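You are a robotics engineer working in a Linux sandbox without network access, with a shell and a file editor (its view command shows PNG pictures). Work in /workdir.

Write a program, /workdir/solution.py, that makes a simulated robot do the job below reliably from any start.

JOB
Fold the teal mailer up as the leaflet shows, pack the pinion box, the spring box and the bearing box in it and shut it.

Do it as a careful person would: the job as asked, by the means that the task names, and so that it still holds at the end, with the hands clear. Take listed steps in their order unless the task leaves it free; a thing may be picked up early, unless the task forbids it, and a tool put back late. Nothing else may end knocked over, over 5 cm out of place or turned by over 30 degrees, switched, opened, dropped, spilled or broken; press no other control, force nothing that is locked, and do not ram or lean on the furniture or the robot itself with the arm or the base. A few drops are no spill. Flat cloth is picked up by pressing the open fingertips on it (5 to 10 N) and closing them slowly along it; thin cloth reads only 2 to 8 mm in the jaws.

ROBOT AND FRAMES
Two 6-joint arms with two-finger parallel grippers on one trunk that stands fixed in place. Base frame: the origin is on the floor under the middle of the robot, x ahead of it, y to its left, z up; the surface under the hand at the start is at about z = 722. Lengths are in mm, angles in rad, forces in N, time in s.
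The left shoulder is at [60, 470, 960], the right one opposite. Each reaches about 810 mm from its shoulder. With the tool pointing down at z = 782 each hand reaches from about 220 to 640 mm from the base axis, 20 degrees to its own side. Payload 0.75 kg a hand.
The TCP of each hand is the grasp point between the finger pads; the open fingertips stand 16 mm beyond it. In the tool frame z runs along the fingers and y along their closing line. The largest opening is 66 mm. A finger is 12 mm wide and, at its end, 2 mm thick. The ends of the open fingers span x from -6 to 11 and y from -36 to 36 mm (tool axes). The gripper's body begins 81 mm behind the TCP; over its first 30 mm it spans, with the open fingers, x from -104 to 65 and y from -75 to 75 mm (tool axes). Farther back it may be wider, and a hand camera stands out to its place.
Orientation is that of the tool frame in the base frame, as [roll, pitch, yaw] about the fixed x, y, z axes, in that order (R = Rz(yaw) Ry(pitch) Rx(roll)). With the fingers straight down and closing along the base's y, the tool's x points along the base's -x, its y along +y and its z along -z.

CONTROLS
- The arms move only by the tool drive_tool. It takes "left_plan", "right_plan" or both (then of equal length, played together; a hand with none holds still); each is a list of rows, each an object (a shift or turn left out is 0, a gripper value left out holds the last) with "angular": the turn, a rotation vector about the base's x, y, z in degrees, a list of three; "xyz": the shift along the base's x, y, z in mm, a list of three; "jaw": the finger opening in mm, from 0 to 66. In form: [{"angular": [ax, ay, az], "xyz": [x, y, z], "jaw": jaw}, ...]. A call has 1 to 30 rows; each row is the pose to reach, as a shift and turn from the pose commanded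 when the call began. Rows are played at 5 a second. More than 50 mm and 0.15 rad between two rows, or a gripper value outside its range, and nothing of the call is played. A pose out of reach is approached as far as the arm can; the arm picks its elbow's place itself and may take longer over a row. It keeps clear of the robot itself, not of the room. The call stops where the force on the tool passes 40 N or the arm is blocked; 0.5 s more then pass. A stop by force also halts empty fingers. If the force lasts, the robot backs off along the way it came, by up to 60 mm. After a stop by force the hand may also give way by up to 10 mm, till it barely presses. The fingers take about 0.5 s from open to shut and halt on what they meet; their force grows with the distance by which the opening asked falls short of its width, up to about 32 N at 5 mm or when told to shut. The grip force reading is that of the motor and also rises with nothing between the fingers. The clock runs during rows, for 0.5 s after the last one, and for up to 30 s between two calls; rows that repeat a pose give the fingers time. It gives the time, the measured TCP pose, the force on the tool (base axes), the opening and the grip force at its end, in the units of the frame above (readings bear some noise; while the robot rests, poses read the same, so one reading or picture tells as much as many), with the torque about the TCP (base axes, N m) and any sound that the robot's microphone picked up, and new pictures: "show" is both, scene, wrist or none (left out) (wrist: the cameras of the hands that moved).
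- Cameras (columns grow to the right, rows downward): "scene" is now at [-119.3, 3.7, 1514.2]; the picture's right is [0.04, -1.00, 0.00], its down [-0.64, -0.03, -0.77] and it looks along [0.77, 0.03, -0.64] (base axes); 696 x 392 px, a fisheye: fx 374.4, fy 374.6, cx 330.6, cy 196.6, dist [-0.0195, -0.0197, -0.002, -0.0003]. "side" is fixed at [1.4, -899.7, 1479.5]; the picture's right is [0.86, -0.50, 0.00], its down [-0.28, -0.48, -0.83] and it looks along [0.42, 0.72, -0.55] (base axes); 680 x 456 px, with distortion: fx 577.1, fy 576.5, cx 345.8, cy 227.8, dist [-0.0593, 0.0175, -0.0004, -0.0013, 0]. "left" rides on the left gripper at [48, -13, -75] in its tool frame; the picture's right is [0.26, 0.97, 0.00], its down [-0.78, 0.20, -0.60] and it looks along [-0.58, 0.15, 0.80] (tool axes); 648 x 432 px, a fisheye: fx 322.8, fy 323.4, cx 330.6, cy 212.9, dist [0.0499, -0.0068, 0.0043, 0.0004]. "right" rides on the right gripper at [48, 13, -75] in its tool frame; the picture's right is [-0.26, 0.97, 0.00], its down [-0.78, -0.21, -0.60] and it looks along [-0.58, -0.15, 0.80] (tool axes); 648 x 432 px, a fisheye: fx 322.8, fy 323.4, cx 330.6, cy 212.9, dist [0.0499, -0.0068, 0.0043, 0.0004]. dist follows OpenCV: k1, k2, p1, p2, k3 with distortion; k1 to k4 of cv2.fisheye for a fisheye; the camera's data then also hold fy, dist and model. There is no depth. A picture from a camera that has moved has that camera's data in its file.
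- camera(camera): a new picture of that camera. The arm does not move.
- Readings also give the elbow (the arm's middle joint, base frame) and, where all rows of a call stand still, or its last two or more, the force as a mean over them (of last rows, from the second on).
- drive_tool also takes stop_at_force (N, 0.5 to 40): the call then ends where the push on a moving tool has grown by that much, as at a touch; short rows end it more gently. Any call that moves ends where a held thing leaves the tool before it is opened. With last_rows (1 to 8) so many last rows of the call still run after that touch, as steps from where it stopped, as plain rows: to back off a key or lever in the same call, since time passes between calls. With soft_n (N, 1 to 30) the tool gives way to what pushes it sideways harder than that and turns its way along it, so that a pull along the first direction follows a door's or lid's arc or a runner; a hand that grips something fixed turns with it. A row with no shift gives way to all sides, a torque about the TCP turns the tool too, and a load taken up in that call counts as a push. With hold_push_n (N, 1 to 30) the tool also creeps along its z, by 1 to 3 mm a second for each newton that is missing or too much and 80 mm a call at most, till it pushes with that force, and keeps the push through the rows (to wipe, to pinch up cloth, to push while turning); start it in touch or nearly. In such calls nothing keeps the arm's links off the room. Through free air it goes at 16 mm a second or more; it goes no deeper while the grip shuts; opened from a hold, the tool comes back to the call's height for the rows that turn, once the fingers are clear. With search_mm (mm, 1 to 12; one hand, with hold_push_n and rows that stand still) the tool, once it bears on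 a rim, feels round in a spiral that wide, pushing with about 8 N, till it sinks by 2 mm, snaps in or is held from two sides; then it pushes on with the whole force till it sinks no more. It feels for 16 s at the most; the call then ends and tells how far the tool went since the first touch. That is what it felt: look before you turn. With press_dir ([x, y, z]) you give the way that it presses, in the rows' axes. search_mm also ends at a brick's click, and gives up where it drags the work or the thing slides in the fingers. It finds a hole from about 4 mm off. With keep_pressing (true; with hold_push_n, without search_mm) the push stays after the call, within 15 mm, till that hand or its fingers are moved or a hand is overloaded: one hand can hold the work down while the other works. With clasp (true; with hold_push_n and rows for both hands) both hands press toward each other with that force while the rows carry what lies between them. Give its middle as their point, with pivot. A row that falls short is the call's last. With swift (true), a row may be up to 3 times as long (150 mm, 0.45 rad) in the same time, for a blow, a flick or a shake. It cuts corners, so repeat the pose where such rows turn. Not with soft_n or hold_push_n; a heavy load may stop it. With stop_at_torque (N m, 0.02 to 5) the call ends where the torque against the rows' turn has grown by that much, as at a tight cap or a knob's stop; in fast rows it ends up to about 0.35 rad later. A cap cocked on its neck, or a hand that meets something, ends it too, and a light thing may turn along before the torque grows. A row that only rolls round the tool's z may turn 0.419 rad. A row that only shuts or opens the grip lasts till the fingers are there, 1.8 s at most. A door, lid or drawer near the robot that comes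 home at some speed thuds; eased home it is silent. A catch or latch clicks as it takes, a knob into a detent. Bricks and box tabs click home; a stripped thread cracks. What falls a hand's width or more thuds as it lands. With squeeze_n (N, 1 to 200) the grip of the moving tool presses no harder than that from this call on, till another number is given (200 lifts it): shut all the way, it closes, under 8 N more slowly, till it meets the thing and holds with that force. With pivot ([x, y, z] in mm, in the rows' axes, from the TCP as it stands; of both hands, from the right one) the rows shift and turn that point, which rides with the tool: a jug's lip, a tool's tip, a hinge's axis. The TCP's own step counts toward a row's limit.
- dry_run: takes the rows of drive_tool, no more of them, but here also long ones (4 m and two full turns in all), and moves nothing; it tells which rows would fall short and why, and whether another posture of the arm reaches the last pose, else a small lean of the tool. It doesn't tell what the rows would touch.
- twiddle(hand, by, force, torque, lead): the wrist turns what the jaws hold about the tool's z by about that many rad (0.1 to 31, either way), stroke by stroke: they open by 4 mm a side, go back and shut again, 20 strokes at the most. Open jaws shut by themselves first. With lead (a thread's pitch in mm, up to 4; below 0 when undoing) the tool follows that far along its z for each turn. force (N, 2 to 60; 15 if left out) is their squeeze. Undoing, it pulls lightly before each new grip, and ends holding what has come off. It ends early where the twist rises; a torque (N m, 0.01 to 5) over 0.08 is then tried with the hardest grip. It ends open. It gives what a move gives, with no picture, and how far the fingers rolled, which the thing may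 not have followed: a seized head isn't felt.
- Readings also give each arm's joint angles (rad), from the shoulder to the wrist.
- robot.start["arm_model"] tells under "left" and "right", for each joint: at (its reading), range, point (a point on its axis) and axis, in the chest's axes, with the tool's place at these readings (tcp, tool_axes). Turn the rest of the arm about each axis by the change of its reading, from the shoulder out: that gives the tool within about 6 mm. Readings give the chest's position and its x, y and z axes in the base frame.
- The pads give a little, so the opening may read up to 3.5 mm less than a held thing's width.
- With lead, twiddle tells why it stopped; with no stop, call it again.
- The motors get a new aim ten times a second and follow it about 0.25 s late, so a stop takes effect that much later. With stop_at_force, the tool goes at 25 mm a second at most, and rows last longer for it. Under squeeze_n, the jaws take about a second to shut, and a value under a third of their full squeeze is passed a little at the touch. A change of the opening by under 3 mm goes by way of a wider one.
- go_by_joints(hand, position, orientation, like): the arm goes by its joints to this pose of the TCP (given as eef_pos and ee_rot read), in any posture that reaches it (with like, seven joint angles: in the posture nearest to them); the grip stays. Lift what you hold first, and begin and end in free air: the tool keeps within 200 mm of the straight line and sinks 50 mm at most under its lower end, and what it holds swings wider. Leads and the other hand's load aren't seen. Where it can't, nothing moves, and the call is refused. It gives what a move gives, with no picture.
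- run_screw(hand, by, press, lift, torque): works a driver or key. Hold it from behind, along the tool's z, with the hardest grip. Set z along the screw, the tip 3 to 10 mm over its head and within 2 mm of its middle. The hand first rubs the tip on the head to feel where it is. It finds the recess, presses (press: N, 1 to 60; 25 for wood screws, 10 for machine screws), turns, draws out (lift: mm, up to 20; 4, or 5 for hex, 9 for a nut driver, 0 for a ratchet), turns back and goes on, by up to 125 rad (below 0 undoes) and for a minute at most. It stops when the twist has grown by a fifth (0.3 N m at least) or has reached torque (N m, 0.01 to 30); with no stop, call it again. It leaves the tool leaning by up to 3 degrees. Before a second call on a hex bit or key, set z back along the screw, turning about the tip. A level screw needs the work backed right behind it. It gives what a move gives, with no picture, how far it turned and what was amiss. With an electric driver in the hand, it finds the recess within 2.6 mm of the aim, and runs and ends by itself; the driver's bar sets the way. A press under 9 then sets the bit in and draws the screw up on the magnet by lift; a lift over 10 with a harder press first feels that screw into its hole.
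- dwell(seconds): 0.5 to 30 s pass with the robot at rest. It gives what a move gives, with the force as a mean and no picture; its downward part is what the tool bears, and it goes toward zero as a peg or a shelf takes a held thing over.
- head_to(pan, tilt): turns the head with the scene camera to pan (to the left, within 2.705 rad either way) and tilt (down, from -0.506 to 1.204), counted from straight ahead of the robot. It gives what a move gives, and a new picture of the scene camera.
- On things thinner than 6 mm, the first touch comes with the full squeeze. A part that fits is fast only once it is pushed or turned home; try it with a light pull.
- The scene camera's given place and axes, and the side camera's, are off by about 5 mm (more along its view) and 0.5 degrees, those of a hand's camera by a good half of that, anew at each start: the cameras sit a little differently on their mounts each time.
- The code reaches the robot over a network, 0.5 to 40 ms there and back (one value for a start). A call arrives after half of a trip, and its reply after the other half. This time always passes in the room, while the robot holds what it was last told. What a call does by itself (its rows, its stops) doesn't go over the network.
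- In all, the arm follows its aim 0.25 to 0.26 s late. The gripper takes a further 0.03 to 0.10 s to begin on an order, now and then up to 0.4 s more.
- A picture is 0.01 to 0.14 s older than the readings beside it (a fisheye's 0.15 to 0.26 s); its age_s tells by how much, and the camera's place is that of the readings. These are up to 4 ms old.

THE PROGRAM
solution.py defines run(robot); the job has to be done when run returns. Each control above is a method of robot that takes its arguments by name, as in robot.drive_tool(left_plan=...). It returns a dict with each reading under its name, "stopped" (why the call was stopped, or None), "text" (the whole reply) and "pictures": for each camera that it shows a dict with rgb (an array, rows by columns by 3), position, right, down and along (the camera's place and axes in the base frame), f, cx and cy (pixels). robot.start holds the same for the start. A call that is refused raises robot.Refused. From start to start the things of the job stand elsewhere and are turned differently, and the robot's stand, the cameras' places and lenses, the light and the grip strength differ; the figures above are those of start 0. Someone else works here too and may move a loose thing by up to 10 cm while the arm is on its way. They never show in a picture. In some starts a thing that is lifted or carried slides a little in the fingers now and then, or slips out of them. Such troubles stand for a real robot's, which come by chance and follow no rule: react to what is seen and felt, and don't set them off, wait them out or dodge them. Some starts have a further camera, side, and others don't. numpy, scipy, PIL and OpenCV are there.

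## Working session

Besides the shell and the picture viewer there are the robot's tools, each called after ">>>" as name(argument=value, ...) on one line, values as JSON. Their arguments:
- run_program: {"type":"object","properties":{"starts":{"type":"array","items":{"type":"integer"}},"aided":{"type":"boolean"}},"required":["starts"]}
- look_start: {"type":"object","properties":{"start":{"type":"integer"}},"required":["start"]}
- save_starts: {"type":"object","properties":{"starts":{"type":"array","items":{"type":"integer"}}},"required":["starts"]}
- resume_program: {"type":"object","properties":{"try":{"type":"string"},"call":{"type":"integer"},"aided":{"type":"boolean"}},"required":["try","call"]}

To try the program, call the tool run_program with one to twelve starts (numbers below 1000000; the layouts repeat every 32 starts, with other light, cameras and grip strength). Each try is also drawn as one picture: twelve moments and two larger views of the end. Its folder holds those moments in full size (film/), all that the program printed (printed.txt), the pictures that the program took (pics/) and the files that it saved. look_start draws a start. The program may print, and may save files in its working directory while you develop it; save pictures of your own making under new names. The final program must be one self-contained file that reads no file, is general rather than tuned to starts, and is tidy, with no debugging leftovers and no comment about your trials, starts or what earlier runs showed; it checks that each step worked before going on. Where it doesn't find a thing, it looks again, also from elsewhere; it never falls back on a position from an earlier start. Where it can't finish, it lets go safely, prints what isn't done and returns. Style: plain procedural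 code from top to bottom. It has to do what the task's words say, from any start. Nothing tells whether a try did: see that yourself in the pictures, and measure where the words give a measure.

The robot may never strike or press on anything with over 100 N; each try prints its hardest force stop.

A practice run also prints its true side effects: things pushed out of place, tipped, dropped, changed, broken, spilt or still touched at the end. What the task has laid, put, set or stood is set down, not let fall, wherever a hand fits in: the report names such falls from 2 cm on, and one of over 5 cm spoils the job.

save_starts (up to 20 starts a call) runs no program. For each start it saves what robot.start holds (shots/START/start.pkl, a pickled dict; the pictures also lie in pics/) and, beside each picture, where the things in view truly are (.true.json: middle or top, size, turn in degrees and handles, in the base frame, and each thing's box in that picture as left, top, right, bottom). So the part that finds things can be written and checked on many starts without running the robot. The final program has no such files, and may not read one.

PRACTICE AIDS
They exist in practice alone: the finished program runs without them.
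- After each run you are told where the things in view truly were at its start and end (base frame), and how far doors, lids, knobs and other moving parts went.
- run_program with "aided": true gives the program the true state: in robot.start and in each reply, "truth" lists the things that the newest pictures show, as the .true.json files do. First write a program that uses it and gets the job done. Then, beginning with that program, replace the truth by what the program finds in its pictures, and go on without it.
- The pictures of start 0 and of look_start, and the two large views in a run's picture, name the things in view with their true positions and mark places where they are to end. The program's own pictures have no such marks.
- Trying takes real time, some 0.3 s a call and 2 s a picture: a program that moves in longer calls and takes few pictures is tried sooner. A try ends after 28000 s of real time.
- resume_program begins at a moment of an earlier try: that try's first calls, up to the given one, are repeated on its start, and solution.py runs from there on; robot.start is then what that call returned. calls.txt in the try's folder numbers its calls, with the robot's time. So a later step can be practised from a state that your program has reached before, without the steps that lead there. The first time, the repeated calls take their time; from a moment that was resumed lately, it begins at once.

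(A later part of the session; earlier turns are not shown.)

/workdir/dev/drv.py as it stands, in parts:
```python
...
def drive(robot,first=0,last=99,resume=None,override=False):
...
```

```bash
cd /workdir; sed -n 301,600p dev/job.py
```

```text
        p = p + min(angle, 0) * np.array([-e, s * 0.15, 0])
        R = orient(s * np.interp(angle, [10, 120], [-102, -58] if wall == "back" else [-85, -86]), 50, s * e * 90)
        return tip_to(p + away * np.array([0, s * 0.6, 0.8]), R, 0, free=free)

    first = np.clip(BOX["angles"][ear] - 20, -55, 40)
    via = tip_to([-10, s * 165, 190], orient(-90 * s, 0, 0), 66, free=True)
    move(robot, step=40, left=[via, leg(first, 70, True), leg(first)])
    trim(robot, ["left"], 2)
    move(robot, step=12, left=[leg(a) for a in range(0, 121, 20) if a > first])
    move(robot, step=8, left=[leg(a) for a in (135, 144, 150, 150)])
    say(robot, "ear over", "left")
    take_readings(robot.dwell(seconds=12))
    move(robot, step=15, left=[leg(a) for a in (130, 105, 80, 55)] + [leg(55, 90), via])
    BOX["angles"][ear] = 88
    look(robot, "left", changed={wall: (70, 97), ear: (-45, 100)})


def flap_leg(side, y, z, tilt, jaw, finger, lean, swing=0, push=None, free=False):
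    """The outer (finger 1) or inner (-1) fingertip at y, z in the side flap's cross section."""
    s = SIDES[side]
    R = rot_y(-rad(lean)) @ orient((swing - 90) * s, tilt, 90 * s)
    return tip_to([-12, s * y, z], R, jaw, push, -s * finger * jaw / 2, free)


def curl(radius, angle):
    """y, z of a point on the inner wall, bent that far from the upright outer wall."""
    bend, a = rad(min(angle, 90)), rad(angle)
    return (83.3 - 7 * np.sin(bend) - radius * np.sin(a) + 2 * np.cos(a), 62.7 + 7 * np.cos(bend) + radius * np.cos(a) + 2 * np.sin(a))


def raise_flap(robot, side):
    """Scoops the side flap up and curls it over once, so that it stays half raised."""
    def leg(y, z, free=False):
        return flap_leg(side, y, z, 45, 66, 1, np.interp(z, [30, 90], [0, 15]), free=free)

    def arc(angle, radius=112):
        return leg(83.3 + radius * np.cos(rad(angle)), 1.5 + radius * np.sin(rad(angle)))

    move(robot, step=40, left=[leg(230, 70, True), leg(222, 8)])
    trim(robot, ["left"], 2)
    move(robot, step=7, left=[leg(216, 2), arc(0.5, 113), arc(10), arc(20)])
    say(robot, "scooped", "left")
    move(robot, step=15, left=[arc(a) for a in (35, 50, 65, 80)] + [leg(*curl(43, 0))])
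    move(robot, step=12, left=[leg(*curl(43, a)) for a in (25, 50, 75, 100)])
    say(robot, "curled", "left")
    move(robot, step=20, left=[leg(*curl(43, a)) for a in (70, 35, 0)] + [arc(70), arc(52), leg(185, 110), leg(185, 160)])
    park(robot, "left")
    BOX["angles"].update({side + " top": 22, side + " inner": 22})
    look(robot, "left", changed={side + " outer": (0, 55)})


def roll_flap(robot, side):
    """The open jaws roll the inner wall over the ears and down; a pinch then snaps its tabs home."""
    def leg(y, z, jaw=66, finger=-1, tilt=10, push=None, free=False):
        return flap_leg(side, y, z, tilt, jaw, finger, LEAN, np.interp(y + 30 * (finger < 0), [110, 200], [0, 25]), push, free)

    move(robot, step=40, left=[leg(175, 160, 50, tilt=8, free=True), leg(165, 86, 50, tilt=8)])
    trim(robot, ["left"], 2)
    move(robot, step=15, left=[leg(135, 84, 50, tilt=8), leg(105, 86, tilt=8), leg(80, 88), leg(62, 85)])
    say(robot, "upright", "left")
    move(robot, step=8, left=[leg(54, 74), leg(50, 63), leg(98, 48, 60, 1)])
    say(robot, "die", "left")
    HEARD.clear()
    move(robot, step=6, left=[leg(87, 46, 48, 1, 5), leg(86, 38, 40, 1, 2), leg(86, 29, 31, 1, 0), leg(86, 17, 31, 1, 0)])
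    say(robot, "down", "left")
    for _ in range(3):
        move(robot, step=3, squeeze_n=200, left=[leg(85.5, 18, jaw, 1, 0) for jaw in (25, 19, 13)])
        move(robot, step=3, left=[leg(80, 19, 0, 0, 0)] * 3)
        say(robot, "pinched", "left")
        move(robot, step=2, left=[leg(80, 19, 0, 0, 0)] * 3 + [leg(80, 5, 0, 0, 0)], squeeze_n=10)
        say(robot, "dragged", "left")
        clicked = any("click" in sound for sound in HEARD)
        if clicked:
            break
    move(robot, step=8, left=[leg(80, 24, 30, 0, 0)] * 2 + [leg(80, 80, 30, 0, 0)], squeeze_n=200)
    if clicked:
        move(robot, step=8, left=[leg(78.5, 72, 0, 0, 0)])
        trim(robot, ["left"])
        move(robot, step=3, left=[leg(78.5, 64, 0, 0, 0, -9 * Z)] * 2)
        say(robot, "seated", "left")
    move(robot, step=20, left=[leg(80, 95, 30, 0, 0), leg(110, 150, 30, 0, 0)])
    park(robot, "left")
    outer, top, inner = [side + " " + part for part in ("outer", "top", "inner")]
    finished = {outer: 90, top: 92, inner: 88, side + " front ear": 90, side + " back ear": 90}
    BOX["angles"].update(finished)
    look(robot, "left", changed={outer: (0, 95)})
    if clicked and BOX["angles"][outer] > 80:
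        BOX["angles"].update(finished)
        LATCHED.update(finished)
    else:
        look(robot, "left", changed={top: (0, 95), inner: (0, 95)})


def turn_round(robot, side, goal, yaw, middle):
    """Takes the mailer by a finished side wall and slides it round."""
    def leg(z, jaw):
        return flap_leg(side, 80, z, 0, jaw, 0, LEAN)

    def above(free=False):
        return tip_to([-30, 0, 235], orient(-90 * SIDES[side], 0, 90 * SIDES[side]), 40, free=free)

    arrive(robot, "left", lambda: leg(150, 40), [above(True)])
    move(robot, step=30, left=[leg(75, 40)])
    trim(robot, ["left"], 2)
    move(robot, step=20, left=[leg(35, 40), leg(35, 0), leg(35, 0)])
    say(robot, "wall held", "left")
    carry(robot, lambda: leg(37, 0), goal, yaw, middle)
    say(robot, "turned", "left")
    move(robot, step=20, left=[leg(35, 0), leg(35, 40), leg(35, 40), leg(110, 40), above()])
    park(robot, "left")
    look(robot, "left", "right")


# ---------------------------------------------------------------- the lid
def fold_wing(robot, side):
    """One finger sweeps a wing forward, the other backs the lid; they pinch the crease and ease off."""
    s = SIDES[side]

    def leg(angle, force=0, away=0.0, jaw=None, free=False):
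        jaw, a = jaw or np.interp(angle, [90, 120, 150], [62, 54, 30]), rad(angle)
        along, normal = np.array([-np.sin(a), s * np.cos(a), 0]), np.array([np.cos(a), s * np.sin(a), 0])
        rest = on_panel("lid", [166, 0, 1.5])[0]
        x = np.interp(angle, [0, 40, 90, 120], [rest, rest - 6, rest - 5, 53]) if force else np.interp(angle, [60, 120], [rest, 53])
        p = np.array([x, s * 72.5, 116]) + np.interp(angle, [-60, 0], [46, 37]) * along + 2 * normal
        return tip_to(p + away * np.array([0, s * 0.8, 0.6]), orient(-90 * s, 55, 0), jaw, -force * normal, -s * jaw / 2, free)

    first = np.clip(BOX["angles"][side + " wing"] - 35, -60, 55)
    via = tip_to([0, 200 * s, 190], orient(-90 * s, 40, 0), 62, free=True)
    arrive(robot, side, lambda: leg(first, away=70, free=True), [via])
    move(robot, step=25, **{side: [leg(first)]})
    trim(robot, [side], 2)
    sweep = [leg(a, np.interp(a, [-30, 40, 130, 150], [0.1, 4, 4, 1])) for a in (-30, 0, 30, 60, 90, 110, 130, 150) if a > first]
    move(robot, step=10, **{side: sweep})
    say(robot, "wing 150", side)
    move(robot, step=8, **{side: [leg(163, jaw=15)] * 3})
    say(robot, "wing pinched", side)
    take_readings(robot.dwell(seconds=10))
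    move(robot, step=4, **{side: [leg(a) for a in (150, 135, 120, 105, 90, 75, 60)]})
    move(robot, step=25, **{side: [leg(60, away=70), via, tip_to([0, 125 * s, 210], orient(-90 * s, 0, 0), 66, free=True)]})
    BOX["angles"][side + " wing"] = 94
    look(robot, side, changed={"back": (82, 95), side + " wing": (-20, 105)})


def bend_tuck(robot):
    """Pinches the upright tuck and tips it forward."""
    def leg(lid, tuck, reach=12, jaw=0, aside=0, free=False):
        p = on_panel("tuck", [212 + reach, 15 + aside, 1.5], {"back": 88, "lid": lid, "tuck": tuck})
        return tip_to(p, orient(0, lid + tuck, 90), jaw, free=free)

    arrive(robot, "left", lambda: leg(0, 0, 30, 62, 95, True))
    move(robot, step=25, left=[leg(0, 0, 30, 62), leg(0, 0, 12, 62)])
    trim(robot, ["left"], 2)
    move(robot, step=20, left=[leg(0, 0)] * 2)
    say(robot, "tuck held", "left")
    move(robot, step=12, left=[leg(-t * 18, t * 100) for t in (0.25, 0.5, 0.75, 1, 1)])
    say(robot, "tuck bent", "left")
    move(robot, step=12, left=[leg(0, 72), leg(0, 70, 12, 44), leg(0, 62, 12, 44), leg(0, 60, 75, 44)])
    look(robot, "left", changed={"tuck": (0, 70)})


def shut_lid(robot):
    """The front finger draws the lid down by its tuck and steers that behind the front wall; the rear one presses it home."""
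    def by_tuck(lid, tuck, tilt, jaw=66, force=0):
        p = on_panel("tuck", [240, 15, -0.5], {"back": 91, "lid": lid, "tuck": tuck})
        toward = np.array([51.5, 15, 62.5]) - p
        return tip_to(p, orient(0, tilt, 90), jaw, force * toward / np.linalg.norm(toward), -jaw / 2)

    def by_both(lid, tuck, reach, span):
        angles = {"back": 88, "lid": lid, "tuck": tuck}
        front, rear = on_panel("tuck", [212 + reach, 15, 0], angles), on_panel("lid", [112.5 + span, 15, 0], angles)
        line = rear - front
        return tip_to((front + rear) / 2, orient(0, np.degrees(np.arctan2(line[2], line[0])), 90), np.linalg.norm(line), -2 * Z)

    def by_lid(lid, reach, tilt, jaw, force):
        turn, shift = panel_frame("lid", {"back": 91, "lid": lid})
        return tip_to(turn @ [112.5 + reach, 15, 0] + shift, orient(0, tilt, 90), jaw, force * turn[:, 2], jaw / 2)

    move(robot, step=30, left=[tip_to([0, 15, 235], orient(0, 30, 90), 66),
                               tip_to([50, 15, 225], orient(0, 20, 90), 66, finger=-33), by_tuck(-12, 49, 20)])
    trim(robot, ["left"], 2)
    move(robot, step=12, left=[by_tuck(5, 49, 15), by_tuck(22, 49, 10, 66, 1), by_tuck(36, 52, 3, 66, 1), by_tuck(42, 75, -3, 62, 2)])
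    say(robot, "tuck 75", "left")
    for state in ((49, 96, 28, 54), (53, 108, 28, 60), (58, 115, 28, 62), (66, 115, 26, 64), (73, 110, 22, 66)):
        move(robot, step=8, left=[by_both(*state)])
        say(robot, "corner %s" % (state,), "left")
    for state in ((72, 66, 15, 60, 2), (80, 70, 5, 66, 3), (90, 74, 0, 66, 4), (92, 74, 0, 66, 10)):
        move(robot, step=10, left=[by_lid(*state)])
        say(robot, "lid %s" % (state,), "left")
    take_readings(robot.dwell(seconds=20))
    move(robot, step=10, left=[tip_to([-20, 15, 160], orient(0, 0, 90), 66, finger=33)])
    move(robot, step=40, left=[tip_to([-10, 170, 170], orient(-90, 0, 0), 66, free=True), tip_to([-10, 190, 75], orient(-90, 15, 0), 66, free=True)])
    BOX["angles"].update(back=91, lid=91, tuck=88)
    look(robot, "left", changed={"lid": (0, 93), "tuck": (30, 95)})
    park(robot, "left")


# ---------------------------------------------------------------- packing
def over_part(pose, z, R, jaw, free=False):
    return np.array([pose[0], pose[1], z]) - R @ TIP, R, jaw, None, free


def grips(name, pose):
    """Ways to take a box, each as tool axes and the width between the pads: first across its width, then along its length."""
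    heading, (length, width) = pose[2] % 180, SIZES[name]
    yield rot_y(rad(np.interp(pose[0], [255, 290], [7, 0]))) @ orient(heading, 18, 180), width
    for lean in (20, 33, 42):
        yield orient(heading, lean, 0), width
    for lean in (20, 33, 42):
        if length < 60:
            yield orient(heading - 90, lean, 0), length


def reachable_grip(name, pose):
    for rank, (R, width) in enumerate(grips(name, pose)):
        try:
            for z in (TRAY_FLOOR, TRAY_FLOOR + 70):
                joints_for("right", *over_part(pose, z, R, 66)[:2])
            return rank, R, width
        except Trouble:
            continue
    raise Trouble("the %s is out of reach" % name)


def seek_part(robot, name):
    """Finds a box in the scene picture, else from the right hand at several places."""
    score, pose = find_part(pictures(robot, "scene")[0], name)
    for x, y in ((300, -150), (420, -150), (330, -30), (380, -280)):
        if score > 0.22:
            return pose
        move(robot, step=40, right=[(np.array([x, y, 985.0]), orient(0, 0), 66, None, True)])
        score, pose = max((find_part(view, name) for view in pictures(robot, "scene", "right")), key=lambda result: result[0])
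    raise Trouble("the %s is not to be seen" % name)


def pick(robot, name):
    """Takes a box with the right hand, after a last look from just above it.
    Gives the grip's rank and axes, how high the fingertips are over the box's bottom, and where it lay."""
    pose = seek_part(robot, name)
    for _ in range(6):
        rank, R, width = reachable_grip(name, pose)
        move(robot, step=40, right=[over_part(pose, TRAY_FLOOR + 65, R, 66, True)])
        score, now = find_part(pictures(robot, "right")[0], name, middle=pose[:2], span=260)
        spotted(robot, name, score, now)
        if score < 0.3:
            park(robot, "right")
            now = seek_part(robot, name)
        moved, pose = np.linalg.norm(now[:2] - pose[:2]), now
        if score < 0.3 or moved > 10:
            continue
        rank, R, width = reachable_grip(name, pose)
        move(robot, step=25, right=[over_part(pose, TRAY_FLOOR + 26, R, 66)])
        trim(robot, ["right"])
        move(robot, step=8, squeeze_n=200, right=[over_part(pose, TRAY_FLOOR + 4, R, jaw) for jaw in (66, 66, width + 4, 0, 0)])
        say(robot, "picked", "right")
        if abs(ARM["right"]["width"] - width + 1.5) < 4:
            depth = np.clip(tip_now("right")[2] + TABLE - TRAY_FLOOR, 3, 9)
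            move(robot, step=15, right=[over_part(pose, TRAY_FLOOR + 40, R, 0)])
            return rank, R, depth, pose
        move(robot, step=20, right=[over_part(pose, TRAY_FLOOR + 4, R, 66)] * 2 + [over_part(pose, TRAY_FLOOR + 65, R, 66)])
    raise Trouble("the %s cannot be gripped" % name)


def lay_in(robot, name, R, depth, floor):
    """Carries the held box over the front wall and sets it down in the middle; tells whether it arrived."""
    R = BOX["axes"].T @ R
    R = rot_z(np.arctan(R[0, 1] / R[1, 1])) @ R

    def leg(x, z, jaw=None):
        return tip_to([x, 0, z], R, jaw)

    move(robot, step=22, right=[leg(-110, 76 + depth), leg(-5, 76 + depth), leg(3, floor + depth + 12)])
    width = ARM["right"]["width"]
    if width > SIZES[name][1] - 8:
        trim(robot, ["right"])
        move(robot, step=5, right=[leg(3, floor + depth + 0.5)] * 2)
        say(robot, "set", "right")
        move(robot, right=[leg(3, floor + depth + 0.5, width + 8)] * 3 + [leg(3, floor + depth + 6, width + 16)])
    move(robot, step=20, right=[leg(1, floor + 30, 66), leg(-5, 85, 66), leg(-10, 110, 66)])
    score, pose = find_part(pictures(robot, "right")[0], name, TABLE + floor, BOX["at"][:2], 120)
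    spotted(robot, name, score, pose)
    move(robot, step=30, right=[leg(-110, 135)])
    return score > 0.3


def spotted(*a): pass
```

```bash
cd /workdir; cat > solution.py <<'E'
import sys; sys.path.insert(0,'/workdir/dev')
import drv
def run(robot): drv.drive(robot, override=False)
E
cp solution.py dev/devsol.py; mkdir -p old/v070; cp dev/*.py old/v070/
```

```text
(no output)
```

>>> run_program(starts=[13,20,1,2,4,5,6,8,10,11], aided=true)

```text
start 13: the program ran to its end; ended at 1004 s after 543 calls; force stops 0; side effects: none; picture: runs/070_start13/film.png
truly, at the start (base frame, mm): teal mailer middle [394.0, 65.0, 723.0], turned -19.0 degrees; pinion box middle [266.0, -108.0, 734.0], turned -94.0 degrees; teal mailer inside top [395.0, 69.0, 725.0], turned -19.0 degrees; spring box middle [346.0, -114.0, 734.0], turned -94.0 degrees; bearing box middle [424.0, -120.0, 734.0], turned -94.0 degrees; order tray middle [346.0, -114.0, 728.0], turned -94.0 degrees; teal mailer left outer wall middle [287.0, 103.0, 723.0], turned to -0.0 degrees (shut 90.0, open 0.0); teal mailer left back ear middle [324.0, 175.0, 723.0], turned to 0.0 degrees (shut 90.0, open 0.0); green club t-shirt middle [367.0, -294.0, 748.0], its own corners (two of the hem, then the upper outer ends) [[473.0, -345.0, 724.0], [379.0, -250.0, 724.0], [376.0, -281.0, 728.0], [411.0, -383.0, 723.0]], the middle of its top edge [301.0, -278.0, 726.0], 22% lying open; teal mailer left wall top middle [255.0, 114.0, 723.0], turned to -0.0 degrees (shut 90.0, open 0.0); teal mailer back wall middle [421.0, 142.0, 723.0], turned to -0.0 degrees (shut 90.0, open 0.0); teal mailer front wall middle [367.0, -12.0, 723.0], turned to 0.0 degrees (shut 90.0, open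 0.0); teal mailer left front ear middle [271.0, 23.0, 723.0], turned to -0.0 degrees (shut 90.0, open 0.0); teal mailer left inner wall middle [224.0, 125.0, 723.0], turned to -0.0 degrees (shut 90.0, open 0.0); teal mailer right front ear middle [464.0, -45.0, 723.0], turned to -0.0 degrees (shut 90.0, open 0.0); teal mailer left lid wing middle [359.0, 249.0, 723.0], turned to 0.0 degrees (shut 90.0, open 0.0)
truly, at the end (base frame, mm): teal mailer middle [372.0, 113.0, 723.0], turned -88.0 degrees; pinion box middle [375.0, 114.0, 733.0], turned -178.0 degrees; spring box middle [379.0, 112.0, 749.0], turned -177.0 degrees; bearing box middle [378.0, 112.0, 765.0], turned -178.0 degrees; teal mailer left wall top middle [370.0, 193.0, 784.0], turned to 93.5 degrees (shut 90.0, open 0.0); green club t-shirt middle [367.0, -294.0, 748.0], its own corners (two of the hem, then the upper outer ends) [[473.0, -345.0, 724.0], [379.0, -250.0, 724.0], [376.0, -281.0, 728.0], [411.0, -383.0, 723.0]], the middle of its top edge [301.0, -278.0, 726.0], 22% lying open; teal mailer left outer wall middle [370.0, 196.0, 754.0], turned to 89.6 degrees (shut 90.0, open 0.0); teal mailer left lid wing middle [372.0, 182.0, 760.0], turned to 95.9 degrees (shut 90.0, open 0.0); teal mailer left inner wall middle [370.0, 189.0, 754.0], turned to 85.9 degrees (shut 90.0, open 0.0); teal mailer lid middle [373.0, 113.0, 782.0], turned to 91.7 degrees (shut 90.0, open 0.0); order tray middle [344.0, -113.0, 728.0], turned -95.0 degrees; teal mailer front wall middle [320.0, 111.0, 754.0], turned to 88.4 degrees (shut 90.0, open 0.0); teal mailer tuck flap middle [324.0, 111.0, 753.0], turned to 87.8 degrees (shut 90.0, open 0.0); teal mailer back wall middle [423.0, 114.0, 754.0],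 turned to 90.9 degrees (shut 90.0, open 0.0); teal mailer right wall top middle [375.0, 32.0, 784.0], turned to 92.4 degrees (shut 90.0, open 0.0); teal mailer right lid wing middle [376.0, 41.0, 760.0], turned to 92.0 degrees (shut 90.0, open 0.0)
truly, parts that move: teal mailer left outer wall turns from 90 (shut) to 0 (open) degrees: -0 at the start, -0.2 to 90.9 on the way, 89.6 at the end; teal mailer left back ear turns from 90 (shut) to 0 (open) degrees: 0 at the start, -63.2 to 152.6 on the way, 89.5 at the end; teal mailer left wall top turns from 90 (shut) to 0 (open) degrees: -0 at the start, -0.1 to 98.6 on the way, 93.5 at the end; teal mailer back wall turns from 90 (shut) to 0 (open) degrees: -0 at the start, -0.1 to 158.1 on the way, 90.9 at the end; teal mailer front wall turns from 90 (shut) to 0 (open) degrees: 0 at the start, 0 to 158.5 on the way, 88.4 at the end; teal mailer left front ear turns from 90 (shut) to 0 (open) degrees: -0 at the start, -69.2 to 145.5 on the way, 89.4 at the end; teal mailer left inner wall turns from 90 (shut) to 0 (open) degrees: -0 at the start, -0 to 110.5 on the way, 85.9 at the end; teal mailer right front ear turns from 90 (shut) to 0 (open) degrees: -0 at the start, -69.2 to 157.2 on the way, 90.2 at the end
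MARK m15 call 543 t=1004
real 1619 s, cpu 44 s

start 20: the program ran to its end; ended at 1081 s after 610 calls; force stops 1, the hardest at 40 N; side effects: none; picture: runs/070_start20/film.png
truly, at the start (base frame, mm): teal mailer middle [353.0, 222.0, 723.0], turned -118.0 degrees; pinion box middle [430.0, -85.0, 734.0], turned -77.0 degrees; teal mailer inside top [356.0, 220.0, 725.0], turned -118.0 degrees; spring box middle [507.0, -66.0, 734.0], turned -77.0 degrees; bearing box middle [583.0, -48.0, 734.0], turned -77.0 degrees; teal mailer right inner wall middle [268.0, 62.0, 723.0], turned to -0.0 degrees (shut 90.0, open 0.0); teal mailer right back ear middle [376.0, 94.0, 723.0], turned to 0.0 degrees (shut 90.0, open 0.0); order tray middle [507.0, -66.0, 728.0], turned -77.0 degrees; teal mailer right wall top middle [283.0, 91.0, 723.0], turned to -0.0 degrees (shut 90.0, open 0.0); teal mailer right lid wing middle [452.0, 63.0, 723.0], turned to 0.0 degrees (shut 90.0, open 0.0); teal mailer right outer wall middle [299.0, 121.0, 723.0], turned to -0.0 degrees (shut 90.0, open 0.0); green club t-shirt middle [417.0, -294.0, 748.0], its own corners (two of the hem, then the upper outer ends) [[523.0, -345.0, 724.0], [429.0, -250.0, 724.0], [426.0, -281.0, 728.0], [461.0, -383.0, 723.0]], the middle of its top edge [351.0, -278.0, 726.0], 22% lying open; teal mailer front wall middle [281.0, 260.0, 723.0], turned to 0.0 degrees (shut 90.0, open 0.0); teal mailer left outer wall middle [406.0, 323.0, 723.0], turned to -0.0 degrees (shut 90.0, open 0.0); teal mailer left front ear middle [330.0, 350.0, 723.0], turned to -0.0 degrees (shut 90.0, open 0.0); teal mailer back wall middle [425.0, 183.0, 723.0], turned to -0.0 degrees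 (shut 90.0, open 0.0)
truly, at the end (base frame, mm): teal mailer middle [397.0, 91.0, 723.0], turned -90.0 degrees; pinion box middle [404.0, 90.0, 733.0], turned -180.0 degrees; spring box middle [404.0, 89.0, 749.0], turned 180.0 degrees; bearing box middle [403.0, 89.0, 765.0], turned -180.0 degrees; teal mailer left wall top middle [397.0, 172.0, 784.0], turned to 92.8 degrees (shut 90.0, open 0.0); green club t-shirt middle [417.0, -294.0, 748.0], its own corners (two of the hem, then the upper outer ends) [[523.0, -345.0, 724.0], [429.0, -250.0, 724.0], [426.0, -281.0, 728.0], [461.0, -383.0, 723.0]], the middle of its top edge [351.0, -278.0, 726.0], 22% lying open; teal mailer left lid wing middle [397.0, 162.0, 761.0], turned to 94.3 degrees (shut 90.0, open 0.0); teal mailer left outer wall middle [397.0, 175.0, 754.0], turned to 89.6 degrees (shut 90.0, open 0.0); teal mailer left inner wall middle [397.0, 168.0, 755.0], turned to 86.6 degrees (shut 90.0, open 0.0); teal mailer lid middle [397.0, 91.0, 783.0], turned to 90.0 degrees (shut 90.0, open 0.0); teal mailer tuck flap middle [348.0, 91.0, 755.0], turned to 89.4 degrees (shut 90.0, open 0.0); teal mailer front wall middle [343.0, 91.0, 754.0], turned to 86.1 degrees (shut 90.0, open 0.0); teal mailer back wall middle [448.0, 91.0, 754.0], turned to 91.2 degrees (shut 90.0, open 0.0); teal mailer right wall top middle [397.0, 11.0, 784.0], turned to 94.5 degrees (shut 90.0, open 0.0); teal mailer right lid wing middle [397.0, 22.0, 761.0], turned to 95.9 degrees (shut 90.0, open 0.0); order tray middle [529.0, -100.0, 728.0], turned -64.0 degrees
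truly, parts that move: teal mailer right inner wall turns from 90 (shut) to 0 (open) degrees: -0 at the start, -0 to 111.5 on the way, 84.8 at the end; teal mailer right back ear turns from 90 (shut) to 0 (open) degrees: 0 at the start, -67.4 to 151.2 on the way, 90.1 at the end; teal mailer right wall top turns from 90 (shut) to 0 (open) degrees: -0 at the start, -0.1 to 98.5 on the way, 94.5 at the end; teal mailer right lid wing turns from 90 (shut) to 0 (open) degrees: 0 at the start, -22.8 to 160.8 on the way, 95.9 at the end; teal mailer right outer wall turns from 90 (shut) to 0 (open) degrees: -0 at the start, -0.4 to 90.4 on the way, 89.6 at the end; teal mailer front wall turns from 90 (shut) to 0 (open) degrees: 0 at the start, 0 to 155.4 on the way, 86.1 at the end; teal mailer left outer wall turns from 90 (shut) to 0 (open) degrees: -0 at the start, -0.2 to 90.5 on the way, 89.6 at the end; teal mailer left front ear turns from 90 (shut) to 0 (open) degrees: -0 at the start, -58.3 to 144.9 on the way, 89.4 at the end
Trying again: stopped in row 5 (left hand): the force on the tool passed its limit at 40 N (the readings are f
MARK m15 call 610 t=1081
real 1797 s, cpu 47 s

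start 1: the program ran to its end; ended at 1029 s after 578 calls; force stops 0; side effects: none; picture: runs/070_start1/film.png
truly, at the start (base frame, mm): teal mailer middle [402.0, 169.0, 723.0], turned -138.0 degrees; pinion box middle [334.0, -127.0, 734.0], turned -95.0 degrees; teal mailer inside top [404.0, 166.0, 725.0], turned -138.0 degrees; spring box middle [413.0, -134.0, 734.0], turned -95.0 degrees; bearing box middle [491.0, -140.0, 734.0], turned -95.0 degrees; order tray middle [413.0, -134.0, 728.0], turned -95.0 degrees; teal mailer right front ear middle [272.0, 160.0, 723.0], turned to -0.0 degrees (shut 90.0, open 0.0); teal mailer right outer wall middle [317.0, 93.0, 723.0], turned to -0.0 degrees (shut 90.0, open 0.0); teal mailer front wall middle [347.0, 230.0, 723.0], turned to 0.0 degrees (shut 90.0, open 0.0); teal mailer right wall top middle [292.0, 70.0, 723.0], turned to -0.0 degrees (shut 90.0, open 0.0); teal mailer right lid wing middle [441.0, -14.0, 723.0], turned to 0.0 degrees (shut 90.0, open 0.0); green club t-shirt middle [317.0, -344.0, 748.0], its own corners (two of the hem, then the upper outer ends) [[423.0, -395.0, 724.0], [329.0, -300.0, 724.0], [326.0, -331.0, 728.0], [361.0, -433.0, 723.0]], the middle of its top edge [251.0, -328.0, 726.0], 22% lying open; teal mailer right inner wall middle [268.0, 48.0, 723.0], turned to -0.0 degrees (shut 90.0, open 0.0); teal mailer right back ear middle [380.0, 41.0, 723.0], turned to 0.0 degrees (shut 90.0, open 0.0); teal mailer back wall middle [457.0, 108.0, 723.0], turned to -0.0 degrees (shut 90.0, open 0.0); teal mailer left front ear middle [424.0, 298.0, 723.0], turned to -0.0 degrees (shut 90.0, open 0.0)
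truly, at the end (base frame, mm): teal mailer middle [380.0, 95.0, 723.0], turned -81.0 degrees; pinion box middle [381.0, 95.0, 733.0], turned -170.0 degrees; spring box middle [383.0, 96.0, 749.0], turned -171.0 degrees; bearing box middle [385.0, 97.0, 765.0], turned -171.0 degrees; teal mailer left wall top middle [367.0, 175.0, 784.0], turned to 93.6 degrees (shut 90.0, open 0.0); green club t-shirt middle [317.0, -344.0, 748.0], its own corners (two of the hem, then the upper outer ends) [[423.0, -395.0, 724.0], [329.0, -300.0, 724.0], [326.0, -331.0, 728.0], [361.0, -433.0, 723.0]], the middle of its top edge [251.0, -328.0, 726.0], 22% lying open; teal mailer left outer wall middle [367.0, 178.0, 754.0], turned to 89.6 degrees (shut 90.0, open 0.0); teal mailer left lid wing middle [370.0, 165.0, 760.0], turned to 95.2 degrees (shut 90.0, open 0.0); teal mailer left inner wall middle [368.0, 171.0, 754.0], turned to 85.7 degrees (shut 90.0, open 0.0); teal mailer lid middle [380.0, 95.0, 782.0], turned to 91.4 degrees (shut 90.0, open 0.0); order tray middle [413.0, -134.0, 728.0], turned -95.0 degrees; teal mailer back wall middle [430.0, 103.0, 754.0], turned to 91.2 degrees (shut 90.0, open 0.0); teal mailer tuck flap middle [331.0, 88.0, 753.0], turned to 88.2 degrees (shut 90.0, open 0.0); teal mailer front wall middle [328.0, 87.0, 754.0], turned to 89.1 degrees (shut 90.0, open 0.0); orange club t-shirt middle [313.0, 513.0, 747.0], its own corners (two of the hem, then the upper outer ends) [[207.0, 565.0, 724.0], [301.0, 470.0, 724.0], [304.0, 500.0, 728.0], [269.0, 602.0, 723.0]], the middle of its top edge [379.0, 498.0, 726.0], 22% lying open; teal mailer right wall top middle [392.0, 16.0, 784.0], turned to 94.7 degrees (shut 90.0, open 0.0)
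truly, parts that move: teal mailer right front ear turns from 90 (shut) to 0 (open) degrees: -0 at the start, -75 to 151.9 on the way, 90.1 at the end; teal mailer right outer wall turns from 90 (shut) to 0 (open) degrees: -0 at the start, -0.2 to 90.4 on the way, 89.6 at the end; teal mailer front wall turns from 90 (shut) to 0 (open) degrees: 0 at the start, 0 to 160.3 on the way, 89.1 at the end; teal mailer right wall top turns from 90 (shut) to 0 (open) degrees: -0 at the start, -0.3 to 98.2 on the way, 94.7 at the end; teal mailer right lid wing turns from 90 (shut) to 0 (open) degrees: 0 at the start, -22.8 to 157.9 on the way, 94.1 at the end; teal mailer right inner wall turns from 90 (shut) to 0 (open) degrees: -0 at the start, -0 to 109.6 on the way, 84.6 at the end; teal mailer right back ear turns from 90 (shut) to 0 (open) degrees: 0 at the start, -64.5 to 146.6 on the way, 89.5 at the end; teal mailer back wall turns from 90 (shut) to 0 (open) degrees: -0 at the start, -0.5 to 156.9 on the way, 91.2 at the end
MARK m15 call 578 t=1029
real 1707 s, cpu 45 s

start 2: the program ran to its end; ended at 1039 s after 593 calls; force stops 0; side effects: none; picture: runs/070_start2/film.png
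truly, at the start (base frame, mm): teal mailer middle [279.0, 189.0, 723.0], turned -118.0 degrees; pinion box middle [295.0, -134.0, 734.0], turned -93.0 degrees; teal mailer inside top [283.0, 187.0, 725.0], turned -118.0 degrees; spring box middle [375.0, -138.0, 734.0], turned -93.0 degrees; bearing box middle [453.0, -141.0, 734.0], turned -93.0 degrees; teal mailer back wall middle [352.0, 151.0, 723.0], turned to -0.0 degrees (shut 90.0, open 0.0); teal mailer lid middle [423.0, 113.0, 723.0], turned to -0.0 degrees (shut 90.0, open 0.0); teal mailer left back ear middle [398.0, 242.0, 723.0], turned to 0.0 degrees (shut 90.0, open 0.0); teal mailer left lid wing middle [467.0, 197.0, 723.0], turned to 0.0 degrees (shut 90.0, open 0.0); order tray middle [375.0, -138.0, 728.0], turned -93.0 degrees; teal mailer right back ear middle [302.0, 61.0, 723.0], turned to 0.0 degrees (shut 90.0, open 0.0); teal mailer right lid wing middle [379.0, 30.0, 723.0], turned to 0.0 degrees (shut 90.0, open 0.0); teal mailer tuck flap middle [490.0, 77.0, 723.0], turned to -0.0 degrees (shut 90.0, open 0.0); teal mailer left outer wall middle [332.0, 290.0, 723.0], turned to -0.0 degrees (shut 90.0, open 0.0); teal mailer left wall top middle [348.0, 320.0, 723.0], turned to -0.0 degrees (shut 90.0, open 0.0); teal mailer right outer wall middle [226.0, 89.0, 723.0], turned to -0.0 degrees (shut 90.0, open 0.0)
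truly, at the end (base frame, mm): teal mailer middle [389.0, 99.0, 723.0], turned -90.0 degrees; pinion box middle [389.0, 99.0, 733.0], turned -179.0 degrees; spring box middle [392.0, 99.0, 749.0], turned -179.0 degrees; bearing box middle [388.0, 99.0, 765.0], turned -178.0 degrees; teal mailer left wall top middle [389.0, 179.0, 784.0], turned to 92.3 degrees (shut 90.0, open 0.0); green club t-shirt middle [317.0, -344.0, 748.0], its own corners (two of the hem, then the upper outer ends) [[423.0, -395.0, 724.0], [329.0, -300.0, 724.0], [326.0, -331.0, 728.0], [361.0, -433.0, 723.0]], the middle of its top edge [251.0, -328.0, 726.0], 22% lying open; teal mailer left outer wall middle [389.0, 182.0, 754.0], turned to 89.5 degrees (shut 90.0, open 0.0); teal mailer left lid wing middle [390.0, 169.0, 760.0], turned to 95.8 degrees (shut 90.0, open 0.0); teal mailer left inner wall middle [389.0, 175.0, 755.0], turned to 87.0 degrees (shut 90.0, open 0.0); order tray middle [375.0, -138.0, 728.0], turned -93.0 degrees; teal mailer lid middle [389.0, 99.0, 782.0], turned to 91.5 degrees (shut 90.0, open 0.0); teal mailer tuck flap middle [340.0, 99.0, 753.0], turned to 88.0 degrees (shut 90.0, open 0.0); teal mailer front wall middle [335.0, 99.0, 754.0], turned to 86.7 degrees (shut 90.0, open 0.0); teal mailer back wall middle [440.0, 99.0, 754.0], turned to 91.0 degrees (shut 90.0, open 0.0); orange club t-shirt middle [313.0, 512.0, 747.0], its own corners (two of the hem, then the upper outer ends) [[207.0, 565.0, 724.0], [301.0, 470.0, 724.0], [304.0, 500.0, 728.0], [269.0, 602.0, 723.0]], the middle of its top edge [379.0, 498.0, 726.0], 22% lying open; teal mailer right wall top middle [388.0, 19.0, 784.0], turned to 94.5 degrees (shut 90.0, open 0.0)
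truly, parts that move: teal mailer back wall turns from 90 (shut) to 0 (open) degrees: -0 at the start, -0.1 to 158 on the way, 91 at the end; teal mailer lid turns from 90 (shut) to 0 (open) degrees: -0 at the start, -21.1 to 91.8 on the way, 91.5 at the end; teal mailer left back ear turns from 90 (shut) to 0 (open) degrees: 0 at the start, -63.4 to 148.1 on the way, 89.4 at the end; teal mailer left lid wing turns from 90 (shut) to 0 (open) degrees: 0 at the start, -9.6 to 162.1 on the way, 95.8 at the end; teal mailer right back ear turns from 90 (shut) to 0 (open) degrees: 0 at the start, -67.7 to 149.8 on the way, 89.5 at the end; teal mailer right lid wing turns from 90 (shut) to 0 (open) degrees: 0 at the start, -23.9 to 161 on the way, 95.9 at the end; teal mailer tuck flap turns from 90 (shut) to 0 (open) degrees: -0 at the start, -0 to 123.7 on the way, 88 at the end; teal mailer left outer wall turns from 90 (shut) to 0 (open) degrees: -0 at the start, -0.2 to 90.4 on the way, 89.5 at the end
MARK m15 call 593 t=1039
real 1702 s, cpu 46 s

start 4: the program ran to its end; ended at 992 s after 561 calls; force stops 0; side effects: none; picture: runs/070_start4/film.png
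truly, at the start (base frame, mm): teal mailer middle [380.0, 121.0, 723.0], turned -61.0 degrees; pinion box middle [352.0, -175.0, 734.0], turned -96.0 degrees; teal mailer inside top [383.0, 123.0, 725.0], turned -61.0 degrees; spring box middle [431.0, -184.0, 734.0], turned -96.0 degrees; bearing box middle [509.0, -192.0, 734.0], turned -96.0 degrees; teal mailer front wall middle [308.0, 82.0, 723.0], turned to 0.0 degrees (shut 90.0, open 0.0); teal mailer left front ear middle [259.0, 172.0, 723.0], turned to -0.0 degrees (shut 90.0, open 0.0); teal mailer left outer wall middle [324.0, 221.0, 723.0], turned to -0.0 degrees (shut 90.0, open 0.0); teal mailer right front ear middle [359.0, -7.0, 723.0], turned to -0.0 degrees (shut 90.0, open 0.0); teal mailer back wall middle [451.0, 161.0, 723.0], turned to -0.0 degrees (shut 90.0, open 0.0); teal mailer right outer wall middle [435.0, 22.0, 723.0], turned to -0.0 degrees (shut 90.0, open 0.0); teal mailer left wall top middle [308.0, 251.0, 723.0], turned to -0.0 degrees (shut 90.0, open 0.0); teal mailer left back ear middle [400.0, 250.0, 723.0], turned to 0.0 degrees (shut 90.0, open 0.0); teal mailer right wall top middle [451.0, -8.0, 723.0], turned to -0.0 degrees (shut 90.0, open 0.0); teal mailer right back ear middle [500.0, 71.0, 723.0], turned to 0.0 degrees (shut 90.0, open 0.0); teal mailer left inner wall middle [292.0, 279.0, 723.0], turned to -0.0 degrees (shut 90.0, open 0.0)
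truly, at the end (base frame, mm): teal mailer middle [385.0, 108.0, 723.0], turned -89.0 degrees; pinion box middle [385.0, 109.0, 733.0], turned -179.0 degrees; teal mailer inside top [389.0, 108.0, 725.0], turned -89.0 degrees; spring box middle [387.0, 111.0, 749.0], turned -179.0 degrees; bearing box middle [387.0, 111.0, 765.0], turned -178.0 degrees; teal mailer left wall top middle [384.0, 188.0, 784.0], turned to 93.5 degrees (shut 90.0, open 0.0); teal mailer left outer wall middle [384.0, 191.0, 754.0], turned to 89.6 degrees (shut 90.0, open 0.0); teal mailer left lid wing middle [385.0, 178.0, 760.0], turned to 94.9 degrees (shut 90.0, open 0.0); teal mailer left inner wall middle [384.0, 184.0, 754.0], turned to 85.8 degrees (shut 90.0, open 0.0); order tray middle [431.0, -184.0, 728.0], turned -96.0 degrees; teal mailer lid middle [385.0, 108.0, 782.0], turned to 91.5 degrees (shut 90.0, open 0.0); green club t-shirt middle [367.0, -394.0, 748.0], its own corners (two of the hem, then the upper outer ends) [[473.0, -445.0, 724.0], [379.0, -350.0, 724.0], [376.0, -381.0, 728.0], [411.0, -483.0, 723.0]], the middle of its top edge [301.0, -378.0, 726.0], 22% lying open; orange club t-shirt middle [364.0, 457.0, 744.0], its own corners (two of the hem, then the upper outer ends) [[256.0, 515.0, 724.0], [350.0, 420.0, 724.0], [356.0, 448.0, 726.0], [319.0, 552.0, 723.0]], the middle of its top edge [430.0, 447.0, 726.0], 23% lying open; teal mailer front wall middle [331.0, 107.0, 754.0], turned to 86.7 degrees (shut 90.0, open 0.0); teal mailer tuck flap middle [336.0, 107.0, 753.0], turned to 88.0 degrees (shut 90.0, open 0.0); teal mailer back wall middle [436.0, 108.0, 754.0], turned to 91.0 degrees (shut 90.0, open 0.0)
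truly, parts that move: teal mailer front wall turns from 90 (shut) to 0 (open) degrees: 0 at the start, 0 to 160 on the way, 86.7 at the end; teal mailer left front ear turns from 90 (shut) to 0 (open) degrees: -0 at the start, -73.9 to 153.8 on the way, 89.5 at the end; teal mailer left outer wall turns from 90 (shut) to 0 (open) degrees: -0 at the start, -0.2 to 90.7 on the way, 89.6 at the end; teal mailer right front ear turns from 90 (shut) to 0 (open) degrees: -0 at the start, -73.9 to 156.6 on the way, 90.2 at the end; teal mailer back wall turns from 90 (shut) to 0 (open) degrees: -0 at the start, -0.3 to 157.9 on the way, 91 at the end; teal mailer right outer wall turns from 90 (shut) to 0 (open) degrees: -0 at the start, -0.2 to 90.4 on the way, 89.6 at the end; teal mailer left wall top turns from 90 (shut) to 0 (open) degrees: -0 at the start, -0 to 98.8 on the way, 93.5 at the end; teal mailer left back ear turns from 90 (shut) to 0 (open) degrees: 0 at the start, -63.1 to 147.3 on the way, 89.4 at the end
MARK m15 call 561 t=992
real 1758 s, cpu 43 s

start 5: the program ran to its end; ended at 990 s after 553 calls; force stops 0; side effects: none; picture: runs/070_start5/film.png
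truly, at the start (base frame, mm): teal mailer middle [353.0, 192.0, 723.0], turned -103.0 degrees; pinion box middle [360.0, -139.0, 734.0], turned -85.0 degrees; teal mailer inside top [357.0, 191.0, 725.0], turned -103.0 degrees; spring box middle [439.0, -132.0, 734.0], turned -85.0 degrees; bearing box middle [517.0, -125.0, 734.0], turned -85.0 degrees; teal mailer back wall middle [433.0, 174.0, 723.0], turned to -0.0 degrees (shut 90.0, open 0.0); teal mailer front wall middle [274.0, 211.0, 723.0], turned to 0.0 degrees (shut 90.0, open 0.0); teal mailer right outer wall middle [327.0, 81.0, 723.0], turned to -0.0 degrees (shut 90.0, open 0.0); teal mailer left outer wall middle [379.0, 303.0, 723.0], turned to -0.0 degrees (shut 90.0, open 0.0); teal mailer right back ear middle [408.0, 74.0, 723.0], turned to 0.0 degrees (shut 90.0, open 0.0); teal mailer left back ear middle [455.0, 274.0, 723.0], turned to 0.0 degrees (shut 90.0, open 0.0); teal mailer right front ear middle [251.0, 111.0, 723.0], turned to -0.0 degrees (shut 90.0, open 0.0); teal mailer left front ear middle [298.0, 310.0, 723.0], turned to -0.0 degrees (shut 90.0, open 0.0); teal mailer right wall top middle [319.0, 48.0, 723.0], turned to -0.0 degrees (shut 90.0, open 0.0); teal mailer left wall top middle [387.0, 336.0, 723.0], turned to -0.0 degrees (shut 90.0, open 0.0); teal mailer lid middle [511.0, 155.0, 723.0], turned to -0.0 degrees (shut 90.0, open 0.0)
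truly, at the end (base frame, mm): teal mailer middle [379.0, 103.0, 723.0], turned -90.0 degrees; pinion box middle [383.0, 104.0, 733.0], turned -179.0 degrees; spring box middle [382.0, 104.0, 749.0], turned 179.0 degrees; bearing box middle [381.0, 104.0, 765.0], turned -180.0 degrees; teal mailer left wall top middle [378.0, 184.0, 784.0], turned to 92.8 degrees (shut 90.0, open 0.0); teal mailer left outer wall middle [378.0, 187.0, 754.0], turned to 89.5 degrees (shut 90.0, open 0.0); teal mailer left lid wing middle [380.0, 175.0, 760.0], turned to 91.8 degrees (shut 90.0, open 0.0); teal mailer left inner wall middle [378.0, 180.0, 755.0], turned to 86.5 degrees (shut 90.0, open 0.0); green club t-shirt middle [417.0, -344.0, 748.0], its own corners (two of the hem, then the upper outer ends) [[523.0, -395.0, 724.0], [429.0, -300.0, 724.0], [426.0, -331.0, 728.0], [461.0, -433.0, 723.0]], the middle of its top edge [351.0, -328.0, 726.0], 22% lying open; teal mailer lid middle [380.0, 103.0, 782.0], turned to 91.9 degrees (shut 90.0, open 0.0); teal mailer tuck flap middle [330.0, 103.0, 753.0], turned to 87.6 degrees (shut 90.0, open 0.0); teal mailer front wall middle [326.0, 103.0, 754.0], turned to 86.8 degrees (shut 90.0, open 0.0); order tray middle [444.0, -126.0, 728.0], turned -85.0 degrees; teal mailer back wall middle [430.0, 104.0, 754.0], turned to 90.5 degrees (shut 90.0, open 0.0); orange club t-shirt middle [413.0, 513.0, 747.0], its own corners (two of the hem, then the upper outer ends) [[307.0, 565.0, 724.0], [401.0, 470.0, 724.0], [404.0, 500.0, 728.0], [369.0, 602.0, 723.0]], the middle of its top edge [479.0, 498.0, 726.0], 22% lying open; teal mailer right wall top middle [379.0, 23.0, 784.0], turned to 94.7 degrees (shut 90.0, open 0.0)
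truly, parts that move: teal mailer back wall turns from 90 (shut) to 0 (open) degrees: -0 at the start, -0.1 to 158 on the way, 90.5 at the end; teal mailer front wall turns from 90 (shut) to 0 (open) degrees: 0 at the start, 0 to 159 on the way, 86.8 at the end; teal mailer right outer wall turns from 90 (shut) to 0 (open) degrees: -0 at the start, -0.2 to 90.4 on the way, 89.6 at the end; teal mailer left outer wall turns from 90 (shut) to 0 (open) degrees: -0 at the start, -0.2 to 90.5 on the way, 89.5 at the end; teal mailer right back ear turns from 90 (shut) to 0 (open) degrees: 0 at the start, -67.9 to 146.4 on the way, 90 at the end; teal mailer left back ear turns from 90 (shut) to 0 (open) degrees: 0 at the start, -63.3 to 143.2 on the way, 89.4 at the end; teal mailer right front ear turns from 90 (shut) to 0 (open) degrees: -0 at the start, -70.4 to 152.5 on the way, 90.1 at the end; teal mailer left front ear turns from 90 (shut) to 0 (open) degrees: -0 at the start, -70.4 to 145.3 on the way, 89.4 at the end
MARK m15 call 553 t=990
real 1638 s, cpu 43 s

start 6: the program ran to its end; ended at 1066 s after 603 calls; force stops 0; side effects: none; picture: runs/070_start6/film.png
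truly, at the start (base frame, mm): teal mailer middle [322.0, 208.0, 723.0], turned -80.0 degrees; pinion box middle [333.0, -97.0, 734.0], turned -88.0 degrees; teal mailer inside top [326.0, 209.0, 725.0], turned -80.0 degrees; spring box middle [413.0, -95.0, 734.0], turned -88.0 degrees; bearing box middle [491.0, -93.0, 734.0], turned -88.0 degrees; order tray middle [413.0, -95.0, 728.0], turned -88.0 degrees; teal mailer left lid wing middle [467.0, 328.0, 723.0], turned to 0.0 degrees (shut 90.0, open 0.0); teal mailer left back ear middle [385.0, 323.0, 723.0], turned to 0.0 degrees (shut 90.0, open 0.0); teal mailer right inner wall middle [353.0, 30.0, 723.0], turned to -0.0 degrees (shut 90.0, open 0.0); green club t-shirt middle [367.0, -293.0, 748.0], its own corners (two of the hem, then the upper outer ends) [[474.0, -345.0, 724.0], [379.0, -250.0, 724.0], [376.0, -281.0, 728.0], [411.0, -382.0, 723.0]], the middle of its top edge [301.0, -278.0, 726.0], 22% lying open; teal mailer lid middle [483.0, 235.0, 723.0], turned to -0.0 degrees (shut 90.0, open 0.0); teal mailer back wall middle [404.0, 222.0, 723.0], turned to -0.0 degrees (shut 90.0, open 0.0); teal mailer right wall top middle [347.0, 63.0, 723.0], turned to -0.0 degrees (shut 90.0, open 0.0); teal mailer left outer wall middle [303.0, 321.0, 723.0], turned to -0.0 degrees (shut 90.0, open 0.0); teal mailer left wall top middle [298.0, 354.0, 723.0], turned to -0.0 degrees (shut 90.0, open 0.0); teal mailer tuck flap middle [558.0, 248.0, 723.0], turned to -0.0 degrees (shut 90.0, open 0.0)
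truly, at the end (base frame, mm): teal mailer middle [381.0, 105.0, 723.0], turned -88.0 degrees; pinion box middle [383.0, 104.0, 733.0], turned -179.0 degrees; teal mailer inside top [385.0, 106.0, 725.0], turned -88.0 degrees; spring box middle [382.0, 106.0, 749.0], turned -178.0 degrees; bearing box middle [382.0, 106.0, 765.0], turned -179.0 degrees; teal mailer left wall top middle [379.0, 186.0, 784.0], turned to 92.7 degrees (shut 90.0, open 0.0); green club t-shirt middle [367.0, -293.0, 748.0], its own corners (two of the hem, then the upper outer ends) [[474.0, -345.0, 724.0], [379.0, -250.0, 724.0], [376.0, -281.0, 728.0], [411.0, -382.0, 723.0]], the middle of its top edge [301.0, -278.0, 726.0], 22% lying open; teal mailer left front ear middle [347.0, 184.0, 754.0], turned to 89.4 degrees (shut 90.0, open 0.0); teal mailer left outer wall middle [379.0, 189.0, 754.0], turned to 89.6 degrees (shut 90.0, open 0.0); teal mailer left lid wing middle [380.0, 176.0, 760.0], turned to 93.2 degrees (shut 90.0, open 0.0); teal mailer left inner wall middle [379.0, 182.0, 755.0], turned to 86.6 degrees (shut 90.0, open 0.0); teal mailer lid middle [382.0, 105.0, 782.0], turned to 91.1 degrees (shut 90.0, open 0.0); teal mailer tuck flap middle [332.0, 104.0, 753.0], turned to 88.3 degrees (shut 90.0, open 0.0); teal mailer front wall middle [327.0, 104.0, 754.0], turned to 85.0 degrees (shut 90.0, open 0.0); order tray middle [413.0, -95.0, 728.0], turned -88.0 degrees; teal mailer back wall middle [432.0, 107.0, 754.0], turned to 91.2 degrees (shut 90.0, open 0.0)
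truly, parts that move: teal mailer left lid wing turns from 90 (shut) to 0 (open) degrees: 0 at the start, 0 to 162.1 on the way, 93.2 at the end; teal mailer left back ear turns from 90 (shut) to 0 (open) degrees: 0 at the start, -62.2 to 152.1 on the way, 89.4 at the end; teal mailer right inner wall turns from 90 (shut) to 0 (open) degrees: -0 at the start, -0 to 110.4 on the way, 84.7 at the end; teal mailer lid turns from 90 (shut) to 0 (open) degrees: -0 at the start, -20.6 to 91.5 on the way, 91.1 at the end; teal mailer back wall turns from 90 (shut) to 0 (open) degrees: -0 at the start, -0 to 157.8 on the way, 91.2 at the end; teal mailer right wall top turns from 90 (shut) to 0 (open) degrees: -0 at the start, -0 to 94.8 on the way, 94.6 at the end; teal mailer left outer wall turns from 90 (shut) to 0 (open) degrees: -0 at the start, -0.1 to 90.9 on the way, 89.6 at the end; teal mailer left wall top turns from 90 (shut) to 0 (open) degrees: -0 at the start, -0.3 to 94.4 on the way, 92.7 at the end
MARK m15 call 603 t=1066
real 1764 s, cpu 61 s

start 8: the program ran to its end; ended at 979 s after 531 calls; force stops 0; side effects: none; picture: runs/070_start8/film.png
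truly, at the start (base frame, mm): teal mailer middle [358.0, 141.0, 723.0], turned -82.0 degrees; pinion box middle [353.0, -134.0, 734.0], turned -89.0 degrees; teal mailer inside top [362.0, 142.0, 725.0], turned -82.0 degrees; spring box middle [433.0, -132.0, 734.0], turned -89.0 degrees; bearing box middle [511.0, -130.0, 734.0], turned -89.0 degrees; teal mailer left back ear middle [424.0, 254.0, 723.0], turned to 0.0 degrees (shut 90.0, open 0.0); teal mailer back wall middle [440.0, 153.0, 723.0], turned to -0.0 degrees (shut 90.0, open 0.0); teal mailer left lid wing middle [506.0, 257.0, 723.0], turned to 0.0 degrees (shut 90.0, open 0.0); teal mailer left outer wall middle [342.0, 254.0, 723.0], turned to -0.0 degrees (shut 90.0, open 0.0); teal mailer left wall top middle [338.0, 288.0, 723.0], turned to -0.0 degrees (shut 90.0, open 0.0); teal mailer lid middle [519.0, 164.0, 723.0], turned to -0.0 degrees (shut 90.0, open 0.0); order tray middle [433.0, -132.0, 728.0], turned -89.0 degrees; teal mailer left inner wall middle [333.0, 320.0, 723.0], turned to -0.0 degrees (shut 90.0, open 0.0); green club t-shirt middle [417.0, -344.0, 748.0], its own corners (two of the hem, then the upper outer ends) [[523.0, -395.0, 724.0], [429.0, -300.0, 724.0], [426.0, -331.0, 728.0], [461.0, -433.0, 723.0]], the middle of its top edge [351.0, -328.0, 726.0], 22% lying open; teal mailer left front ear middle [264.0, 231.0, 723.0], turned to -0.0 degrees (shut 90.0, open 0.0); teal mailer tuck flap middle [595.0, 175.0, 723.0], turned to -0.0 degrees (shut 90.0, open 0.0)
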